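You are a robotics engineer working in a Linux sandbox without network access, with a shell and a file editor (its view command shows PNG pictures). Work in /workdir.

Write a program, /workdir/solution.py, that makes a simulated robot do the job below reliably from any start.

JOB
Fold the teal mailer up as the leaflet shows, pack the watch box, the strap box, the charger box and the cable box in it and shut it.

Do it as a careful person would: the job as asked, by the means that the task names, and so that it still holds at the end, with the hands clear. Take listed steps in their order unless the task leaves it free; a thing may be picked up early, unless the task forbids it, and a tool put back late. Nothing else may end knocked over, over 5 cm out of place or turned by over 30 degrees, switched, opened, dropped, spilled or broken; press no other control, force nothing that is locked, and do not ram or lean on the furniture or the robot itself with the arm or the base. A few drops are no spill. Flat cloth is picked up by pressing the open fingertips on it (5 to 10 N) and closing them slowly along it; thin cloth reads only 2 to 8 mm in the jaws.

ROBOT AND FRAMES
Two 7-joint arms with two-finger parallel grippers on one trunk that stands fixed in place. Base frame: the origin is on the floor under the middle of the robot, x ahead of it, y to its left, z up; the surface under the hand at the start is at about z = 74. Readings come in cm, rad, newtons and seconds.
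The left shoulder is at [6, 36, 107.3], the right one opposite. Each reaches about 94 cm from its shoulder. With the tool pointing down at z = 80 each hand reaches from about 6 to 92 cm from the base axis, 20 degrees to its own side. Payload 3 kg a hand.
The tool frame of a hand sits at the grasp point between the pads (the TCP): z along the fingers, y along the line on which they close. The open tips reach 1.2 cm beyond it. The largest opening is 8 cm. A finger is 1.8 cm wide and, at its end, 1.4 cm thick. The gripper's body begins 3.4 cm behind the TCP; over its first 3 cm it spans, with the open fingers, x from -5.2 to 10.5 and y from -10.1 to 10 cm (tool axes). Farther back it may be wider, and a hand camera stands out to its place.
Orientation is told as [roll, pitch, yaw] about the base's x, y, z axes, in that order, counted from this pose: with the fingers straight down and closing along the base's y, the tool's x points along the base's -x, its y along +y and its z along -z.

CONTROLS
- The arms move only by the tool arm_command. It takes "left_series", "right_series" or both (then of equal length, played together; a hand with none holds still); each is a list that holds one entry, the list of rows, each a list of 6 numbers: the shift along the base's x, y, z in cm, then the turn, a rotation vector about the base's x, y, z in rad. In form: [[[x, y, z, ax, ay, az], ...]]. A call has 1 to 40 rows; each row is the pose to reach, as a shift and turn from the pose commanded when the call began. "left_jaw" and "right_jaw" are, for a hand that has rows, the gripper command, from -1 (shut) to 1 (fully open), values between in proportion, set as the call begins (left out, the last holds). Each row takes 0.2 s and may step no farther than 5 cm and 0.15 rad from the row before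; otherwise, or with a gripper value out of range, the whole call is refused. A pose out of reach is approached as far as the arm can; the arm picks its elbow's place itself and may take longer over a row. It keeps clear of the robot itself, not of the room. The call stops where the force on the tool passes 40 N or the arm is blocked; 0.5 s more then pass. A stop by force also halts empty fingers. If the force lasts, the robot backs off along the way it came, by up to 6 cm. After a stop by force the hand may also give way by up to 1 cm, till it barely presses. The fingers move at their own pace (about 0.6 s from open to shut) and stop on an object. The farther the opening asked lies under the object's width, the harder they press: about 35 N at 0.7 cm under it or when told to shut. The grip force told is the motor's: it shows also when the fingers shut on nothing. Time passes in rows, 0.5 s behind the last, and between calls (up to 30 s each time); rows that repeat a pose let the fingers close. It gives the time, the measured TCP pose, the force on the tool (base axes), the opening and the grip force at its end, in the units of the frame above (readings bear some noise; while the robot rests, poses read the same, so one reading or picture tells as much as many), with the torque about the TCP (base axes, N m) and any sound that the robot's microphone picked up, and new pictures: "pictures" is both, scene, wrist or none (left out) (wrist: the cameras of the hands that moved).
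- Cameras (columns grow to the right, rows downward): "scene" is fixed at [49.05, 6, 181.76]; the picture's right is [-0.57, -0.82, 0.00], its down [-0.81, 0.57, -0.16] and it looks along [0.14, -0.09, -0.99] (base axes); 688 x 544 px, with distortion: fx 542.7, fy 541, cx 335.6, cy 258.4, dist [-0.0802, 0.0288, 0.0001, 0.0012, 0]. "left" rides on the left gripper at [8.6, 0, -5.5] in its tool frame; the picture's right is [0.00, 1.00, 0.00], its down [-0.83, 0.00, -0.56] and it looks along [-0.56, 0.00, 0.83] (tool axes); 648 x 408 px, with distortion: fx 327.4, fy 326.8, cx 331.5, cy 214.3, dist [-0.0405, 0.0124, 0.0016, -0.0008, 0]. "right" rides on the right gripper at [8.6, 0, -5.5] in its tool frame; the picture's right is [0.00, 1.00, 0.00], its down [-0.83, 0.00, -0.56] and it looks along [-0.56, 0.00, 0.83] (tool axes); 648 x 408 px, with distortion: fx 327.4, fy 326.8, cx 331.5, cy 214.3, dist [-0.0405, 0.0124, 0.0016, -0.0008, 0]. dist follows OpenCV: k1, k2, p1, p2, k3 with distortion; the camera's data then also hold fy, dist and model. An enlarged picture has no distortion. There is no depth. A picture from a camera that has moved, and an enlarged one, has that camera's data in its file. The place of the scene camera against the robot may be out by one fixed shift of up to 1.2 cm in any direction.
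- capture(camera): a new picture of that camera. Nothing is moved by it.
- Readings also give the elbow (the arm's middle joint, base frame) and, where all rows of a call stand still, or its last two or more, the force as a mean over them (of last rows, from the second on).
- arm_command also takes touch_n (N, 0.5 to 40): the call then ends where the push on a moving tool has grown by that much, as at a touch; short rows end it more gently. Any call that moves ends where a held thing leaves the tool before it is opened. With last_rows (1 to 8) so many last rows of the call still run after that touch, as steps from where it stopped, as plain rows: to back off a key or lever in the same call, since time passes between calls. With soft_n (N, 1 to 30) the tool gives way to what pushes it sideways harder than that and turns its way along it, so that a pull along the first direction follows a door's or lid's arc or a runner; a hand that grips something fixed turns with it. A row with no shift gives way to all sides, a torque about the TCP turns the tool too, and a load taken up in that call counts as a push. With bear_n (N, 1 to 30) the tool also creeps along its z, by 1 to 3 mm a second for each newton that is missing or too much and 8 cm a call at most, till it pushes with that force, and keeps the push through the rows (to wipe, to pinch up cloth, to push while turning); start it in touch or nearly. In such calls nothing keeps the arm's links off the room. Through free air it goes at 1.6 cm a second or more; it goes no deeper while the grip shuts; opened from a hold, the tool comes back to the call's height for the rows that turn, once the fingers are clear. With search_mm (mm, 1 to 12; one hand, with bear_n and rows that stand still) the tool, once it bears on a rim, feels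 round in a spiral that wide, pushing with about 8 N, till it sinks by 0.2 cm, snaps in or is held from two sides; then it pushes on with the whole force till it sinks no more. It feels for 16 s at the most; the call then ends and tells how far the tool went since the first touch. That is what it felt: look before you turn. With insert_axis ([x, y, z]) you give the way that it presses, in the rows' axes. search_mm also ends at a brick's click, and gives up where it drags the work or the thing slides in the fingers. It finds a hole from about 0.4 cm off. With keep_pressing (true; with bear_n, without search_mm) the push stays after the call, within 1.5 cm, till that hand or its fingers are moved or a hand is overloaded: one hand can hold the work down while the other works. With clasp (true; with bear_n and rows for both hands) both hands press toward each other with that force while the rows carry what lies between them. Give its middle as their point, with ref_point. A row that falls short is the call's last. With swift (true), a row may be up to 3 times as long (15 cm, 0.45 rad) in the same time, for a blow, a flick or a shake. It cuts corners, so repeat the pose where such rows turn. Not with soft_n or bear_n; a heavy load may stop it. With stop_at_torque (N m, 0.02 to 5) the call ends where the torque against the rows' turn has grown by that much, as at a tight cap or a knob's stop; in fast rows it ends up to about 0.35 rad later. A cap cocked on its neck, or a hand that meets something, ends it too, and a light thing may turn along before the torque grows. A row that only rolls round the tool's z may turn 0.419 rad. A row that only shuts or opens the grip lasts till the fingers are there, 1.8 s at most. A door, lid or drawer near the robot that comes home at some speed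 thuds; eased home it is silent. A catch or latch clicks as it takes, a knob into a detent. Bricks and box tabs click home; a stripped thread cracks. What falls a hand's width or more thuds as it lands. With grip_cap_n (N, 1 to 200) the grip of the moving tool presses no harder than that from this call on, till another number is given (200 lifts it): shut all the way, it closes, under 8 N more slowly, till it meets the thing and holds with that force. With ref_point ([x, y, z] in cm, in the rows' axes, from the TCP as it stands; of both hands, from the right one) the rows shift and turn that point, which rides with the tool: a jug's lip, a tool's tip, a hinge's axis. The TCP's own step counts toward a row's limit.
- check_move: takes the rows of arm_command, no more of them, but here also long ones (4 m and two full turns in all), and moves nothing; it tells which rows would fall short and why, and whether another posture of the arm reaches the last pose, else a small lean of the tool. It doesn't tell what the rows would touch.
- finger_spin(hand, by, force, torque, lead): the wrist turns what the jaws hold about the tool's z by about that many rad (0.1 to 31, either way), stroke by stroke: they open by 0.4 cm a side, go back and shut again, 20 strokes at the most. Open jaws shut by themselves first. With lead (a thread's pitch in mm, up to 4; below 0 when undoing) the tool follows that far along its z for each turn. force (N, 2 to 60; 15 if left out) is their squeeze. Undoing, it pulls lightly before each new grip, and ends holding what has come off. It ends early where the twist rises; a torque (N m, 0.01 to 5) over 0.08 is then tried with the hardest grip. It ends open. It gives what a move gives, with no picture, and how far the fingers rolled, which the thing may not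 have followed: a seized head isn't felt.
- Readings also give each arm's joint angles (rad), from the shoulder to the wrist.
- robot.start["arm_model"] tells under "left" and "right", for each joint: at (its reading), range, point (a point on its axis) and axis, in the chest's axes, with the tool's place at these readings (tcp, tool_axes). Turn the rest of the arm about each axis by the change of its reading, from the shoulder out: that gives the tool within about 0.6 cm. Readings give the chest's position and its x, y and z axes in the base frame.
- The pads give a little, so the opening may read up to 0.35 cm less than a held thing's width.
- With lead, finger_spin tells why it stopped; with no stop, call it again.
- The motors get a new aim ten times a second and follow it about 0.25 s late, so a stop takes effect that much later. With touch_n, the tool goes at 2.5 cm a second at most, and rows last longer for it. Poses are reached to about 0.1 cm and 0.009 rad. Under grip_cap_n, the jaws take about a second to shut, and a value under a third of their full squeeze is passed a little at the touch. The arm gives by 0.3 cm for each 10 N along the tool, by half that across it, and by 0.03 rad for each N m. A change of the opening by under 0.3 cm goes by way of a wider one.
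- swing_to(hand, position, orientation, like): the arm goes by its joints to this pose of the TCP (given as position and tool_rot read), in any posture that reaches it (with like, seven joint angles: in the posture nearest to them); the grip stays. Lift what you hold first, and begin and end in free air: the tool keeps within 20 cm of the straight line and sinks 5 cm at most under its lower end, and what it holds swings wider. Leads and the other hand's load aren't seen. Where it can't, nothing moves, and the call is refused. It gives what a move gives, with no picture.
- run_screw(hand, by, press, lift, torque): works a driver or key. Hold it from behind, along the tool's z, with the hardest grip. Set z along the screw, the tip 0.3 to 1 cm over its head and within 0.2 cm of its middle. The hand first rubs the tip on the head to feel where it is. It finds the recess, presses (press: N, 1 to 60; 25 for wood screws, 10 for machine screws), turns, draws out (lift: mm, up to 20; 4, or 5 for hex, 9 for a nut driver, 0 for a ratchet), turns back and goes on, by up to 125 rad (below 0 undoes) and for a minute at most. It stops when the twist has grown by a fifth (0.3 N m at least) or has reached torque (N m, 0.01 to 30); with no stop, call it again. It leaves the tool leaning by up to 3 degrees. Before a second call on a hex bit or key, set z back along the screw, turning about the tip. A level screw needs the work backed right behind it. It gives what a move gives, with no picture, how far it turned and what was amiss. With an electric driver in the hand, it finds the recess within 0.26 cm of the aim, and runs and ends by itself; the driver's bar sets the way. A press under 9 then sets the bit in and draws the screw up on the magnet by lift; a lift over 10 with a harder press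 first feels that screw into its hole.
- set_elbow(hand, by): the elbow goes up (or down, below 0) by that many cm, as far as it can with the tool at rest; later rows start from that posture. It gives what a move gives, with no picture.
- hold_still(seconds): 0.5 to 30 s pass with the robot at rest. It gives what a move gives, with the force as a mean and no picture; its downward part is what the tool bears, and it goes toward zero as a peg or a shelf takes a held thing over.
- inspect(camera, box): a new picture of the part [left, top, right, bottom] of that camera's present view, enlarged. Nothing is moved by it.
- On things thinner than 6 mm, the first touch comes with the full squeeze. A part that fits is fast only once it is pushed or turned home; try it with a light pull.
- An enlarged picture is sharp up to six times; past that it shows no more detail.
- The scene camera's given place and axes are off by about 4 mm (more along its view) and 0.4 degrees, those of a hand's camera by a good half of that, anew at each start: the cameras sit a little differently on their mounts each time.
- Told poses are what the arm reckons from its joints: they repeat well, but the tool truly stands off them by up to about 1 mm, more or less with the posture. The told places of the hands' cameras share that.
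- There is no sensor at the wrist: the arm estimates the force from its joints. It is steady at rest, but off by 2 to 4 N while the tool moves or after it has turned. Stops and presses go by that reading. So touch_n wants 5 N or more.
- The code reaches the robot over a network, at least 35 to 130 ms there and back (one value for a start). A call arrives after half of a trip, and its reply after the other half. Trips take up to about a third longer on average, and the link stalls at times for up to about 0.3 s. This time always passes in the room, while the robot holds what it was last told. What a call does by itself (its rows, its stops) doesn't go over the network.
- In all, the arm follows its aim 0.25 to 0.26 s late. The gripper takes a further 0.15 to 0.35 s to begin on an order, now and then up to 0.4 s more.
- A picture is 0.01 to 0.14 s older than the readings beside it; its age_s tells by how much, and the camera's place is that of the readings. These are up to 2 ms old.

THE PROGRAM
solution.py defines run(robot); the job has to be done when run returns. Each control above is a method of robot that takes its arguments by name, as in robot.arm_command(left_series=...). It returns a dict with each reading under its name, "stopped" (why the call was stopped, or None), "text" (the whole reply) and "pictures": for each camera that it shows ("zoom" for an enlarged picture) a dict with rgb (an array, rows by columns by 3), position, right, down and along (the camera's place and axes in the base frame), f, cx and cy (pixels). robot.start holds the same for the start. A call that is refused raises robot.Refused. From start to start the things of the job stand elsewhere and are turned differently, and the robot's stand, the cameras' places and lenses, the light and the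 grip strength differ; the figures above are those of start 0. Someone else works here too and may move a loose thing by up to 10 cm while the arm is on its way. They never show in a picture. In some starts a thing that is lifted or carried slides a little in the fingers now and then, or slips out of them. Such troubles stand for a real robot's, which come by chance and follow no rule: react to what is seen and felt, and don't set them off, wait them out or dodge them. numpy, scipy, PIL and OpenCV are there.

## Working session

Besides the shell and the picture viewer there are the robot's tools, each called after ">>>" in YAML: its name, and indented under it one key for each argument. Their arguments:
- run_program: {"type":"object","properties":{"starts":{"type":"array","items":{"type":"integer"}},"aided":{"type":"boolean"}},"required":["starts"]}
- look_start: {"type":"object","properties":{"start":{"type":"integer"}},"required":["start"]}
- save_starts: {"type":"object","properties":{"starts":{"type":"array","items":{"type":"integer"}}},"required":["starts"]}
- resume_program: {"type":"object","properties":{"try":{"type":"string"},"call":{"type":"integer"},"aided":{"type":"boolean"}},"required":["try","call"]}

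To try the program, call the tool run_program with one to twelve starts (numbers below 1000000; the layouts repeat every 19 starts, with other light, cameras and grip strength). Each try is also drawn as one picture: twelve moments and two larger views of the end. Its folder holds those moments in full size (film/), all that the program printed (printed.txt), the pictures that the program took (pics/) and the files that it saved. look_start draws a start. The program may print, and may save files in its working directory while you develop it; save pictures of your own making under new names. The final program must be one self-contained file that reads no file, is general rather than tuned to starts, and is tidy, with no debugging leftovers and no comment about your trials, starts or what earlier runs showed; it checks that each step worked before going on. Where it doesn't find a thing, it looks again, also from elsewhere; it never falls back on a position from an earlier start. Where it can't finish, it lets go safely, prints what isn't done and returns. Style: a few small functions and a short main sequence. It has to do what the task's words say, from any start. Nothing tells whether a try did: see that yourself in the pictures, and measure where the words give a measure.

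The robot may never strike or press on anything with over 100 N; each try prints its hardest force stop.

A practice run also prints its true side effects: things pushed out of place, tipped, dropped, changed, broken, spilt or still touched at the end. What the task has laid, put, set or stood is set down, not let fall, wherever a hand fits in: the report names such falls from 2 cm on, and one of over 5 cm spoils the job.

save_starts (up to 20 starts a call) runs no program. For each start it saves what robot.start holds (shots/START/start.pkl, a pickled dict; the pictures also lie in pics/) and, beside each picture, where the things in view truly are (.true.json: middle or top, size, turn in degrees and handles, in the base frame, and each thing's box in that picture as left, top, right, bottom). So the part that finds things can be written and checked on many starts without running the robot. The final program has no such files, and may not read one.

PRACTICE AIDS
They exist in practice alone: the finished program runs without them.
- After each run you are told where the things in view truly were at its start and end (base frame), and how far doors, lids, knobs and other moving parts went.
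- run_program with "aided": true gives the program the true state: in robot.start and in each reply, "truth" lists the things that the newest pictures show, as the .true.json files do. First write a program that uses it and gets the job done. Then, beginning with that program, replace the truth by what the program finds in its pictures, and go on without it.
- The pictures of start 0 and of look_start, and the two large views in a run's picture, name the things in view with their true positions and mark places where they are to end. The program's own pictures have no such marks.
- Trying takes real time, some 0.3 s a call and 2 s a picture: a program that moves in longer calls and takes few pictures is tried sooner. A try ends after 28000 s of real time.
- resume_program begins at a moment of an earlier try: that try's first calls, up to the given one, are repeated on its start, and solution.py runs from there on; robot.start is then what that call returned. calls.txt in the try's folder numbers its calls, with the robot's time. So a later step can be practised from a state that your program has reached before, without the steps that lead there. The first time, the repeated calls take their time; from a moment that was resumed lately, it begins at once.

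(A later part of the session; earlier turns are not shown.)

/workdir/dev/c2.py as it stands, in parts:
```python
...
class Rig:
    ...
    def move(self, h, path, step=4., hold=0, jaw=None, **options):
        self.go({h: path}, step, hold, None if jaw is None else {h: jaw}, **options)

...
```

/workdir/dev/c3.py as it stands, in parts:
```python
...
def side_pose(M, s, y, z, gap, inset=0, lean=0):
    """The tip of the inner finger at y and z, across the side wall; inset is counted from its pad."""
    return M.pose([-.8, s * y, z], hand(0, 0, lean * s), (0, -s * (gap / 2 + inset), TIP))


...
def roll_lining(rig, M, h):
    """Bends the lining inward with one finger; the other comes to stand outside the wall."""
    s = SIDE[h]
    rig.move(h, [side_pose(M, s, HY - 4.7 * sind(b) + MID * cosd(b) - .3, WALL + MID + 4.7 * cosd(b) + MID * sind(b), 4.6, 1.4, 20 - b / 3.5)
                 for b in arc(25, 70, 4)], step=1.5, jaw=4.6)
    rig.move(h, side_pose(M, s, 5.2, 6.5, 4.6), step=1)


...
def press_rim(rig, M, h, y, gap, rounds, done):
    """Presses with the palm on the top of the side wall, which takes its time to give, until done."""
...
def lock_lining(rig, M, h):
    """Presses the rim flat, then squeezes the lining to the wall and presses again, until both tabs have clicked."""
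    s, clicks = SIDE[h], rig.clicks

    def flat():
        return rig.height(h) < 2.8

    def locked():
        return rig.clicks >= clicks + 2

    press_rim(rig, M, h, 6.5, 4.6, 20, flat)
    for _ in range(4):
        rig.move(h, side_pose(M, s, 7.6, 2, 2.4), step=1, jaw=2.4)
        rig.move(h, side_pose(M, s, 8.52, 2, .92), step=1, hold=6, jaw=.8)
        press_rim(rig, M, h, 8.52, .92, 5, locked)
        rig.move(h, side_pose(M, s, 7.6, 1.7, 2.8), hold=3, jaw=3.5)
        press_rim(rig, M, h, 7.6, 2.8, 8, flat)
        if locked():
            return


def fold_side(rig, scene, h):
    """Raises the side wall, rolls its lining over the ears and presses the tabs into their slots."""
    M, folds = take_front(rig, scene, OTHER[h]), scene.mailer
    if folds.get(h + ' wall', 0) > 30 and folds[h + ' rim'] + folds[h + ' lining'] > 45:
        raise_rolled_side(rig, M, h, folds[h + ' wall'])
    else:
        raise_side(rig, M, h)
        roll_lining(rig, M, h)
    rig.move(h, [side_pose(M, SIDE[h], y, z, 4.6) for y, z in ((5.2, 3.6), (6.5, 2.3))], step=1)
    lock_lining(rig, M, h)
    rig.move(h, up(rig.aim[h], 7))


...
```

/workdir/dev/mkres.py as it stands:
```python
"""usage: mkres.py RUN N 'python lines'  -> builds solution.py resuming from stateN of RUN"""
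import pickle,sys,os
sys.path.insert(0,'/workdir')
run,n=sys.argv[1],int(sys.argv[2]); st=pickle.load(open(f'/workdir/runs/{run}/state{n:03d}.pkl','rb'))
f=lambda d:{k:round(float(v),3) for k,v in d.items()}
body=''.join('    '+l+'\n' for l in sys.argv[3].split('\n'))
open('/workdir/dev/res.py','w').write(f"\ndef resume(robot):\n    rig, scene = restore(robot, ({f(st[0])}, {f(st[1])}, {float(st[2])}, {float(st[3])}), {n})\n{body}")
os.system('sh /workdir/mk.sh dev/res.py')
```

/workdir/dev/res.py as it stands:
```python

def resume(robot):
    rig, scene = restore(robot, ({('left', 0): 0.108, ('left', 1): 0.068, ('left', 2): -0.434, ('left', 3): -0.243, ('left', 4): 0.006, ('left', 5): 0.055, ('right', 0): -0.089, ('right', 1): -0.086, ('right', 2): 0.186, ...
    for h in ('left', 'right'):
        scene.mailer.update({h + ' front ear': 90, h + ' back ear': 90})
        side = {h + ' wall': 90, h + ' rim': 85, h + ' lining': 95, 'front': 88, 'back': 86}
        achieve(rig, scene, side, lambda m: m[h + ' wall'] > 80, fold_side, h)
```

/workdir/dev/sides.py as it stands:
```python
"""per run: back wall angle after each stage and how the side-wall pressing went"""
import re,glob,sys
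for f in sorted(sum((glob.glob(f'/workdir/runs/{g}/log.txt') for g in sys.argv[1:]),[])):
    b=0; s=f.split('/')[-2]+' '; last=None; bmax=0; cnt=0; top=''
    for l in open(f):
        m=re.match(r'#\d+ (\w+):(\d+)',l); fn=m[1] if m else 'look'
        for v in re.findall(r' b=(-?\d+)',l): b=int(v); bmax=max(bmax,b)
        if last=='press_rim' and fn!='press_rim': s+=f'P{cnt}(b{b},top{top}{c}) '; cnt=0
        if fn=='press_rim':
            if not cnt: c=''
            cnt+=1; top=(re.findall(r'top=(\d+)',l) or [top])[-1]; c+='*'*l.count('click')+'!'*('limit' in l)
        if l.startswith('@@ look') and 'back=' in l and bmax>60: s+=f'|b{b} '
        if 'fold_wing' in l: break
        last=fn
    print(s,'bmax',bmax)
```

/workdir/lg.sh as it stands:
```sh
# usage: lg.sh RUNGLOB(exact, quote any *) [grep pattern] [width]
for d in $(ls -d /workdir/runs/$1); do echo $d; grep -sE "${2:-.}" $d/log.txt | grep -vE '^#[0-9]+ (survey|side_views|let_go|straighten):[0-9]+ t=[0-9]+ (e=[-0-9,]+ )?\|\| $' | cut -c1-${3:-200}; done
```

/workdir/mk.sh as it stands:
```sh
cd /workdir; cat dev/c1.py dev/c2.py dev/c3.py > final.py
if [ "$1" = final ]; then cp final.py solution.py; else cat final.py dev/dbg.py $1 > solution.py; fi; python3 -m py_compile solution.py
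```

```bash
cd /workdir; sh lg.sh 062_start204 . 190 2>/dev/null | head -60
```

```text
/workdir/runs/062_start204
start teal=(58.8,0.2,z0.1,0) watch=(67.1,38.5,z0.9,-37) strap=(76.8,26.2,z0.8,-136) charger=(60.8,-31.1,z0.9,-90) cable=(78.9,-24.3,z0.8,-110) Lin=55 
#170 take_front:820 t=418 R p=[-5.62,-8.02,9.08] F=[-2,0,0] w=4.51 e=31,-25 || RfE=84 f=81 RbE=74 b=73 LfE=85 
#171 take_front:821 t=420 R p=[-5.58,-6.12,4.45] F=[-1,0,2] w=4.51 e=31,-23 || 
#172 take_front:822 t=421 R p=[-5.67,-6.13,4.47] F=[-1,0,1] w=0.27 e=31,-23 || f=90 
#173 take_front:829 t=422 R p=[-5.66,-6.12,4.47] F=[-3,1,5] w=0.27 e=31,-23 || 
#174 raise_rolled_side:911 t=426 L p=[-1.13,16.76,10.43] F=[-2,-1,2] w=4.57 || teal=(59.1,0.1,z0.2,-1) Ltop=28 Lout=48 LbE=72 
#175 raise_rolled_side:912 t=430 L p=[-0.99,7.49,5.86] F=[-1,1,2] w=4.59 || Lin=79 Ltop=40 Lout=87 LfE=89 LbE=89 
#176 fold_side:953 t=432 L p=[-0.98,8.94,3.55] F=[-1,0,2] w=4.59 || Lin=106 Ltop=47 
#177 press_rim:919 t=435 L p=[-0.96,8.58,2.65] F=[-5,-4,19] w=4.59 || Lout=89 Lin=63 Ltop=91 b=85 
#178 lock_lining:936 t=436 L p=[-1.03,8.86,3.17] F=[0,-1,-1] w=2.4 || Lin=90 Ltop=78 
#179 lock_lining:937 t=438 L p=[-1.01,9.05,3.24] F=[1,-1,0] w=0.94 || Lin=110 Ltop=70 
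#180 press_rim:919 t=442 L p=[-0.89,9.01,2.72] F=[-5,3,23] w=0.94 HEARD:click, click || Lin=98 Ltop=83 
#181 lock_lining:939 t=443 L p=[-1.04,9.18,2.88] F=[0,-2,2] w=3.54 || 
#182 press_rim:919 t=447 L p=[-0.97,9.05,2.64] F=[-9,3,27] w=3.54 || Lout=90 Lin=91 Ltop=89 
#183 fold_side:955 t=448 L p=[-1.02,9.18,8.5] F=[0,0,-1] w=3.54 || 
#185 let_go:412 t=452 R p=[-5.67,-6.11,4.45] F=[-1,1,2] w=2.98 || 
@@ look1 #193 (59.1,0.1,-0.8) err=(0.11,-0.02,0.2) left wall=90 left rim=84 left lining=95 front=94 back=83 miss=0.04 1.7s
#194 take_front:820 t=472 L p=[-5.5,8.01,9.13] F=[-1,-1,2] w=4.49 e=31,-36 || 
#195 take_front:821 t=474 L p=[-5.54,6.12,4.42] F=[0,0,0] w=4.49 e=30,-36 || 
#196 take_front:822 t=476 L p=[-5.74,6.13,4.45] F=[-1,0,1] w=0.27 e=30,-36 || 
#197 take_front:826 t=477 L p=[-5.56,6.17,4.57] F=[1,-2,0] w=0.27 e=30,-36 || teal=(58.0,0.0,z0.2,0) 
#198 take_front:829 t=477 L p=[-5.65,6.18,4.45] F=[1,-4,4] w=0.27 e=30,-36 || 
#199 raise_side:890 t=483 R p=[0.04,-23.7,3.08] F=[-2,1,2] || 
#200 raise_side:891 t=484 L p=[-5.57,6.84,5.93] F=[0,0,-1] w=0.27 || teal=(58.0,0.2,z2.9,0,tilt11) 
#201 raise_side:892 t=486 R p=[0.01,-21.01,3.07] F=[-2,-1,2] || 
#202 raise_side:893 t=487 R p=[-0.01,-19.85,6.66] F=[-3,0,1] || Rin=4 Rtop=5 Rout=9 
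#203 raise_side:894 t=489 L p=[-5.63,6.09,4.44] F=[0,1,4] w=0.27 R p=[-0.09,-17.27,7.33] F=[-4,-2,2] || teal=(58.1,0.1,z0.2,0) Rin=10 Rtop=11 Rout=40 RbE=78 
#204 raise_side:896 t=492 R p=[-1.23,-14.38,10.59] F=[-3,0,2] || Rin=5 Rtop=6 Rout=67 RfE=88 
#205 raise_side:897 t=493 R p=[-0.93,-10.97,11.21] F=[-2,-2,2] || Rout=86 
#206 roll_lining:903 t=495 R p=[-0.85,-8.44,8.93] F=[-3,-3,3] w=4.62 || Rtop=59 Rin=13 Rout=90 RfE=90 RbE=90 
#207 roll_lining:905 t=497 R p=[-0.9,-7.58,7.78] F=[-4,0,3] w=4.64 || Rtop=76 Rin=10 
#208 fold_side:953 t=498 R p=[-0.92,-8.76,3.56] F=[-1,2,4] w=4.66 || Rin=60 Rtop=91 
#209 press_rim:919 t=502 R p=[-0.77,-8.67,2.63] F=[-9,-1,21] w=4.66 || Rin=63 
#210 lock_lining:936 t=503 R p=[-0.85,-8.5,3.04] F=[-1,3,-1] w=2.4 || teal=(58.0,-0.2,z0.2,0) Rin=77 Rtop=87 
#211 lock_lining:937 t=505 R p=[-0.83,-9.0,3.25] F=[-1,0,2] w=0.94 || Rin=109 Rtop=71 
#212 press_rim:919 t=508 R p=[-0.69,-8.96,2.71] F=[-6,-6,22] w=0.95 HEARD:click, click || Rin=95 Rtop=85 
#213 lock_lining:939 t=510 R p=[-0.9,-8.99,2.93] F=[-2,0,3] w=3.55 || 
#214 press_rim:919 t=513 R p=[-0.82,-8.81,2.62] F=[-10,-4,26] w=3.55 || Rin=90 Rtop=90 
#215 fold_side:955 t=515 R p=[-0.97,-9.0,8.51] F=[-2,0,0] w=3.55 || 
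#217 let_go:412 t=518 L p=[-5.69,6.17,4.45] F=[-1,-2,0] w=2.98 || 
@@ look2 #224 (58.2,-0.0,-0.1) err=(0.14,-0.01,-0.1) right wall=91 right rim=84 right lining=95 front=93 back=84 miss=0.02 1.5s
@@ END real 314s {'teal': [58.1, 0.0, 74.1, 0.0, 0.0], 'watch': [67.1, 38.5, 74.9, -37.0, 0.0], 'strap': [76.8, 26.2, 74.8, -136.0, 0.0], 'charger': [60.8, -31.1, 74.9, -90.0, 0.0], 'cable':
```

```bash
cd /workdir; python3 - <<'E'
s=open('dev/c3.py').read()
s=s.replace("""    rig.move(h, side_pose(M, s, 5.2, 6.5, 4.6), step=1)
""","""    rig.move(h, [side_pose(M, s, 5.2, z, 4.6) for z in (6.5, 3.6)], step=1)
    rig.move(h, side_pose(M, s, 5.2, 2.8, 4.6), step=1)
    rig.move(h, side_pose(M, s, 4.9, 5, 4.6), step=1)
""")
open('dev/c3.py','w').write(s)
E
python3 dev/mkres.py 061_start198 160 "for h in ('left',):
    scene.mailer.update({h + ' front ear': 90, h + ' back ear': 90})
    side = {h + ' wall': 90, h + ' rim': 85, h + ' lining': 95, 'front': 88, 'back': 86}
    achieve(rig, scene, side, lambda m: m[h + ' wall'] > 80, fold_side, h)"
```

```text
(no output)
```

>>> resume_program:
  try: "061_start198"
  call: 160
  aided: true

```text
start 198: the program ran to its end; ended at 502 s after 46 calls; force stops 0; side effects: none; picture: runs/063_start198/film.png
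truly, at the start (base frame, cm): teal mailer middle [60.5, 3.0, 74.1], turned -90.0 degrees; watch box middle [56.1, 33.7, 74.9], turned 141.0 degrees; teal mailer inside top [60.9, 3.0, 74.3], turned -90.0 degrees; strap box middle [71.6, 31.5, 74.8], turned 23.0 degrees; charger box middle [58.0, -28.3, 74.9], turned 108.0 degrees; cable box middle [74.6, -17.4, 74.8], turned -106.0 degrees; teal mailer right inner wall middle [60.5, -15.6, 74.1], turned to 0.0 degrees (shut 90.0, open 0.0); teal mailer right wall top middle [60.5, -12.5, 74.1], turned to 0.0 degrees (shut 90.0, open 0.0); teal mailer right outer wall middle [60.5, -9.2, 74.1], turned to -0.0 degrees (shut 90.0, open 0.0); teal mailer right front ear middle [52.1, -8.5, 74.1], turned to -0.0 degrees (shut 90.0, open 0.0); teal mailer right back ear middle [68.9, -8.5, 74.1], turned to 0.0 degrees (shut 90.0, open 0.0); teal mailer left inner wall middle [60.5, 21.7, 74.1], turned to 0.0 degrees (shut 90.0, open 0.0); teal mailer left wall top middle [60.5, 18.5, 74.1], turned to 0.0 degrees (shut 90.0, open 0.0); teal mailer front wall middle [52.0, 3.0, 74.1], turned to 0.0 degrees (shut 90.0, open 0.0); teal mailer right lid wing middle [77.5, -7.3, 74.1], turned to 0.0 degrees (shut 90.0, open 0.0); teal mailer left outer wall middle [60.5, 15.3, 74.1], turned to -0.0 degrees (shut 90.0, open 0.0)
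truly, at the end (base frame, cm): teal mailer middle [58.6, -0.2, 74.1], turned -90.0 degrees; watch box middle [56.1, 33.7, 74.9], turned 141.0 degrees; teal mailer inside top [59.0, -0.2, 74.3], turned -90.0 degrees; strap box middle [71.6, 31.5, 74.8], turned 23.0 degrees; charger box middle [60.6, -31.0, 74.9], turned 89.0 degrees; cable box middle [76.6, -24.0, 74.8], turned -90.0 degrees; teal mailer tuck flap middle [66.1, -0.2, 93.4], turned to 0.6 degrees (shut 90.0, open 0.0); teal mailer right lid wing middle [65.3, -10.5, 85.5], turned to 0.0 degrees (shut 90.0, open 0.0); teal mailer left lid wing middle [65.4, 10.1, 85.5], turned to 0.1 degrees (shut 90.0, open 0.0)
truly, parts that move: teal mailer right inner wall turns from 90 (shut) to 0 (open) degrees: 0 at the start, 0 to 1.8 on the way, 1.2 at the end; teal mailer right wall top turns from 90 (shut) to 0 (open) degrees: 0 at the start, -0.1 to 2.3 on the way, 1.1 at the end; teal mailer right outer wall turns from 90 (shut) to 0 (open) degrees: -0 at the start, -0 to 6.4 on the way, 0.7 at the end; teal mailer right front ear turns from 90 (shut) to 0 (open) degrees: -0 at the start, -5.8 to 147.6 on the way, 85.6 at the end; teal mailer right back ear turns from 90 (shut) to 0 (open) degrees: 0 at the start, -20.1 to 126 on the way, 73.2 at the end; teal mailer left inner wall turns from 90 (shut) to 0 (open) degrees: 0 at the start, 0 to 111.5 on the way, 92 at the end; teal mailer left wall top turns from 90 (shut) to 0 (open) degrees: 0 at the start, -0.5 to 87.8 on the way, 87.3 at the end; teal mailer front wall turns from 90 (shut) to 0 (open) degrees: 0 at the start, -0.4 to 137.6 on the way, 89.6 at the end
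```

```bash
cd /workdir; sh lg.sh 063_start198 'roll|fold_side|press|lock|@@' 170 2>/dev/null | head -50
```

```text
/workdir/runs/063_start198
#172 roll_lining:903 t=426 L p=[-0.86,8.62,9.06] F=[0,4,3] w=4.52 || Ltop=56 Lin=14 Lout=90 LfE=90 LbE=97 
#173 roll_lining:905 t=427 L p=[-0.87,7.63,5.0] F=[0,3,2] w=4.59 || Lin=81 Ltop=47 LbE=94 
#174 roll_lining:906 t=428 L p=[-0.89,7.57,4.28] F=[1,2,4] w=4.61 || Lin=90 Ltop=44 LbE=92 
#175 roll_lining:907 t=430 L p=[-0.9,7.41,6.3] F=[1,0,-1] w=4.63 || Lin=70 Ltop=42 Lout=88 LbE=89 
#176 fold_side:955 t=431 L p=[-0.79,8.47,4.15] F=[-1,-5,10] w=4.75 || Lin=99 
#177 press_rim:921 t=434 L p=[-0.69,8.27,3.13] F=[-5,-7,27] w=4.79 || Lin=108 Ltop=39 
#178 press_rim:921 t=437 L p=[-0.68,8.19,3.09] F=[-3,-7,26] w=4.75 || Lin=106 Ltop=42 
#179 press_rim:921 t=440 L p=[-0.68,8.2,3.06] F=[-4,-7,25] w=4.66 || Lin=103 Ltop=46 b=77 
#180 press_rim:921 t=443 L p=[-0.68,8.21,3.04] F=[-3,-8,24] w=4.64 || Lin=100 Ltop=49 
#181 press_rim:921 t=446 L p=[-0.68,8.2,3.02] F=[-1,-7,23] w=4.63 || Lin=97 Ltop=52 
#182 press_rim:921 t=448 L p=[-0.67,8.21,3.02] F=[-1,-8,23] w=4.63 || Lin=94 Ltop=55 
#183 press_rim:921 t=451 L p=[-0.68,8.21,3.0] F=[-2,-8,23] w=4.63 || Lin=92 Ltop=57 b=79 
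#184 press_rim:921 t=454 L p=[-0.68,8.21,2.98] F=[-1,-9,23] w=4.63 || Lin=90 Ltop=59 
#185 press_rim:921 t=457 L p=[-0.71,8.23,2.95] F=[-2,-8,22] w=4.61 || Lin=88 Ltop=61 
#186 press_rim:921 t=460 L p=[-0.71,8.23,2.93] F=[-2,-8,22] w=4.61 || Lin=86 Ltop=64 
#187 press_rim:921 t=462 L p=[-0.71,8.13,2.92] F=[-2,-9,22] w=4.61 || teal=(58.6,0.0,z0.1,0) Lin=84 Ltop=66 
#188 press_rim:921 t=465 L p=[-0.72,8.13,2.9] F=[-2,-9,22] w=4.61 || Lin=82 Ltop=68 b=80 
#189 press_rim:921 t=468 L p=[-0.68,8.12,2.85] F=[-4,-8,23] w=4.61 || Lin=80 Ltop=70 
#190 press_rim:921 t=471 L p=[-0.68,8.12,2.82] F=[-3,-8,24] w=4.61 || Lin=77 Ltop=73 
#191 press_rim:921 t=473 L p=[-0.68,8.12,2.8] F=[-2,-8,24] w=4.61 || Lin=74 Ltop=75 
#192 lock_lining:938 t=475 L p=[-0.77,8.72,3.27] F=[-2,-1,-2] w=2.45 || Lin=95 Ltop=70 
#193 lock_lining:939 t=477 L p=[-0.77,9.03,3.23] F=[1,0,-1] w=0.94 || Lin=112 Lout=90 Ltop=68 b=82 
#194 press_rim:921 t=480 L p=[-0.65,8.94,2.77] F=[-5,6,20] w=1.01 HEARD:click, click || Lin=99 Ltop=80 
#195 lock_lining:941 t=482 L p=[-0.8,8.98,2.99] F=[0,1,0] w=3.51 || 
#196 press_rim:921 t=485 L p=[-0.73,8.91,2.67] F=[-9,2,21] w=3.51 || Lin=92 Ltop=88 b=84 
#197 fold_side:957 t=487 L p=[-0.76,9.11,8.66] F=[0,1,0] w=3.51 || 
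@@ look1 #206 (58.7,-0.2,-0.4) err=(0.15,-0.01,-0.4) left wall=90 left rim=85 left lining=95 front=92 back=83 miss=0.03 1.7s
@@ END real 281s {'teal': [58.6, -0.2, 74.1, 0.0, 0.0], 'watch': [56.1, 33.7, 74.9, 141.0, 0.0], 'strap': [71.6, 31.5, 74.8, 23.0, 0.0], 'charger': [60.6, -31.0, 74.9, 89
```

```bash
cd /workdir; python3 - <<'E'
s=open('dev/c3.py').read()
s=s.replace("""    rig.move(h, [side_pose(M, s, 5.2, z, 4.6) for z in (6.5, 3.6)], step=1)
    rig.move(h, side_pose(M, s, 5.2, 2.8, 4.6), step=1)
    rig.move(h, side_pose(M, s, 4.9, 5, 4.6), step=1)
""","""    rig.move(h, side_pose(M, s, 5.2, 6.5, 4.6), step=1)
""")
s=s.replace("for y, z in ((5.2, 3.6), (6.5, 2.3))], step=1)","for y, z in ((5.2, 3.6), (5.5, 2.3))], step=1)")
s=s.replace("press_rim(rig, M, h, 6.5, 4.6, 20, flat)","press_rim(rig, M, h, 5.5, 4.6, 20, flat)")
open('dev/c3.py','w').write(s)
E
sh mk.sh dev/res.py
```

```text
(no output)
```

>>> resume_program:
  try: "061_start198"
  call: 160
  aided: true

```text
start 198: the program ran to its end; ended at 499 s after 44 calls; force stops 0; side effects: none; picture: runs/064_start198/film.png
truly, at the start (base frame, cm): teal mailer middle [60.5, 3.0, 74.1], turned -90.0 degrees; watch box middle [56.1, 33.7, 74.9], turned 141.0 degrees; teal mailer inside top [60.9, 3.0, 74.3], turned -90.0 degrees; strap box middle [71.6, 31.5, 74.8], turned 23.0 degrees; charger box middle [58.0, -28.3, 74.9], turned 108.0 degrees; cable box middle [74.6, -17.4, 74.8], turned -106.0 degrees; teal mailer right inner wall middle [60.5, -15.6, 74.1], turned to 0.0 degrees (shut 90.0, open 0.0); teal mailer right wall top middle [60.5, -12.5, 74.1], turned to 0.0 degrees (shut 90.0, open 0.0); teal mailer right outer wall middle [60.5, -9.2, 74.1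], turned to -0.0 degrees (shut 90.0, open 0.0); teal mailer right front ear middle [52.1, -8.5, 74.1], turned to -0.0 degrees (shut 90.0, open 0.0); teal mailer right back ear middle [68.9, -8.5, 74.1], turned to 0.0 degrees (shut 90.0, open 0.0); teal mailer left inner wall middle [60.5, 21.7, 74.1], turned to 0.0 degrees (shut 90.0, open 0.0); teal mailer left wall top middle [60.5, 18.5, 74.1], turned to 0.0 degrees (shut 90.0, open 0.0); teal mailer front wall middle [52.0, 3.0, 74.1], turned to 0.0 degrees (shut 90.0, open 0.0); teal mailer right lid wing middle [77.5, -7.3, 74.1], turned to 0.0 degrees (shut 90.0, open 0.0); teal mailer left outer wall middle [60.5, 15.3, 74.1], turned to -0.0 degrees (shut 90.0, open 0.0)
truly, at the end (base frame, cm): teal mailer middle [58.4, -0.2, 74.1], turned -90.0 degrees; watch box middle [56.1, 33.7, 74.9], turned 141.0 degrees; teal mailer inside top [58.8, -0.2, 74.3], turned -90.0 degrees; strap box middle [71.6, 31.5, 74.8], turned 23.0 degrees; charger box middle [60.6, -31.0, 74.9], turned 89.0 degrees; cable box middle [76.6, -24.0, 74.8], turned -90.0 degrees; teal mailer tuck flap middle [66.0, -0.2, 93.4], turned to 0.6 degrees (shut 90.0, open 0.0); teal mailer right lid wing middle [65.2, -10.5, 85.5], turned to 0.0 degrees (shut 90.0, open 0.0); teal mailer left lid wing middle [65.2, 10.1, 85.5], turned to 0.1 degrees (shut 90.0, open 0.0)
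truly, parts that move: teal mailer right inner wall turns from 90 (shut) to 0 (open) degrees: 0 at the start, 0 to 1.9 on the way, 1.1 at the end; teal mailer right wall top turns from 90 (shut) to 0 (open) degrees: 0 at the start, 0 to 2.4 on the way, 1.1 at the end; teal mailer right outer wall turns from 90 (shut) to 0 (open) degrees: -0 at the start, -0 to 6.5 on the way, 0.7 at the end; teal mailer right front ear turns from 90 (shut) to 0 (open) degrees: -0 at the start, -0 to 85.8 on the way, 85.6 at the end; teal mailer right back ear turns from 90 (shut) to 0 (open) degrees: 0 at the start, 0 to 73.4 on the way, 73.2 at the end; teal mailer left inner wall turns from 90 (shut) to 0 (open) degrees: 0 at the start, 0 to 110.6 on the way, 91.3 at the end; teal mailer left wall top turns from 90 (shut) to 0 (open) degrees: 0 at the start, 0 to 88 on the way, 88 at the end; teal mailer front wall turns from 90 (shut) to 0 (open) degrees: 0 at the start, 0 to 90.2 on the way, 89.8 at the end
```

```bash
cd /workdir; sh lg.sh 064_start198 'roll|fold_side|press|lock|@@' 150 2>/dev/null | head -50
```

```text
/workdir/runs/064_start198
#172 roll_lining:903 t=425 L p=[-0.79,8.62,9.1] F=[2,3,2] w=4.54 || Ltop=56 Lin=13 Lout=90 LfE=90 LbE=97 
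#173 roll_lining:905 t=427 L p=[-0.78,7.74,7.81] F=[0,4,2] w=4.54 || Ltop=63 Lin=25 LbE=100 
#174 fold_side:953 t=428 L p=[-0.76,7.71,3.86] F=[1,-1,6] w=4.64 || Lin=96 Ltop=43 LbE=91 
#175 press_rim:919 t=432 L p=[-0.78,7.52,3.08] F=[-7,1,28] w=4.7 || Lout=89 
#176 press_rim:919 t=435 L p=[-0.76,7.53,3.06] F=[-8,1,28] w=4.7 || Lin=94 Ltop=47 LbE=89 
#177 press_rim:919 t=437 L p=[-0.74,7.64,3.04] F=[-7,1,27] w=4.7 || Lin=91 Ltop=50 
#178 press_rim:919 t=440 L p=[-0.74,7.62,3.02] F=[-8,0,27] w=4.68 || Lin=88 Ltop=53 
#179 press_rim:919 t=443 L p=[-0.73,7.6,3.0] F=[-6,0,26] w=4.68 || Lin=86 Ltop=55 b=77 
#180 press_rim:919 t=446 L p=[-0.72,7.59,2.98] F=[-6,0,26] w=4.66 || Lin=84 Ltop=57 
#181 press_rim:919 t=448 L p=[-0.68,7.58,2.96] F=[-5,-1,25] w=4.66 || Lin=81 Ltop=60 
#182 press_rim:919 t=451 L p=[-0.77,7.57,2.94] F=[-6,-3,26] w=4.66 || Lin=80 Ltop=62 
#183 press_rim:919 t=454 L p=[-0.76,7.56,2.93] F=[-5,-4,25] w=4.64 || Lin=78 Ltop=64 b=79 
#184 press_rim:919 t=457 L p=[-0.75,7.55,2.91] F=[-6,-3,25] w=4.64 || Lin=76 Ltop=66 
#185 press_rim:919 t=460 L p=[-0.73,7.55,2.87] F=[-6,-4,24] w=4.64 || Lin=74 Ltop=68 
#186 press_rim:919 t=462 L p=[-0.72,7.44,2.84] F=[-6,-4,24] w=4.63 || Lin=71 Ltop=70 
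#187 press_rim:919 t=465 L p=[-0.72,7.45,2.85] F=[-6,-4,26] w=4.63 || Lin=68 Ltop=73 b=81 
#188 press_rim:919 t=468 L p=[-0.71,7.44,2.83] F=[-6,-4,25] w=4.63 || Lin=66 Ltop=76 
#189 press_rim:919 t=471 L p=[-0.7,7.42,2.8] F=[-5,-4,24] w=4.61 || Lin=63 Ltop=78 
#190 lock_lining:936 t=472 L p=[-0.81,8.78,3.2] F=[0,-2,-1] w=2.45 || Lin=91 Ltop=75 b=82 
#191 lock_lining:937 t=474 L p=[-0.8,9.03,3.27] F=[1,1,0] w=0.94 || Lin=111 Ltop=69 
#192 press_rim:919 t=477 L p=[-0.68,8.99,2.76] F=[-5,4,20] w=0.95 HEARD:click, click || Lin=100 Ltop=80 
#193 lock_lining:939 t=479 L p=[-0.81,9.1,2.98] F=[0,2,0] w=3.46 || 
#194 press_rim:919 t=482 L p=[-0.73,8.96,2.66] F=[-7,1,21] w=3.46 || Lin=92 Ltop=88 
#195 fold_side:955 t=484 L p=[-0.84,9.1,8.59] F=[-1,-1,-2] w=3.46 || 
@@ look1 #204 (58.6,-0.2,-0.3) err=(0.19,-0.04,-0.3) left wall=91 left rim=85 left lining=95 front=93 back=83 miss=0.03 1.7s
@@ END real 277s {'teal': [58.4, -0.2, 74.1, 0.0, 0.0], 'watch': [56.1, 33.7, 74.9, 141.0, 0.0], 'strap': [71.6, 31.5, 74.8, 23.0, 0.0], 'charger': [6
```

```bash
cd /workdir; sh mk.sh
```

```text
(no output)
```

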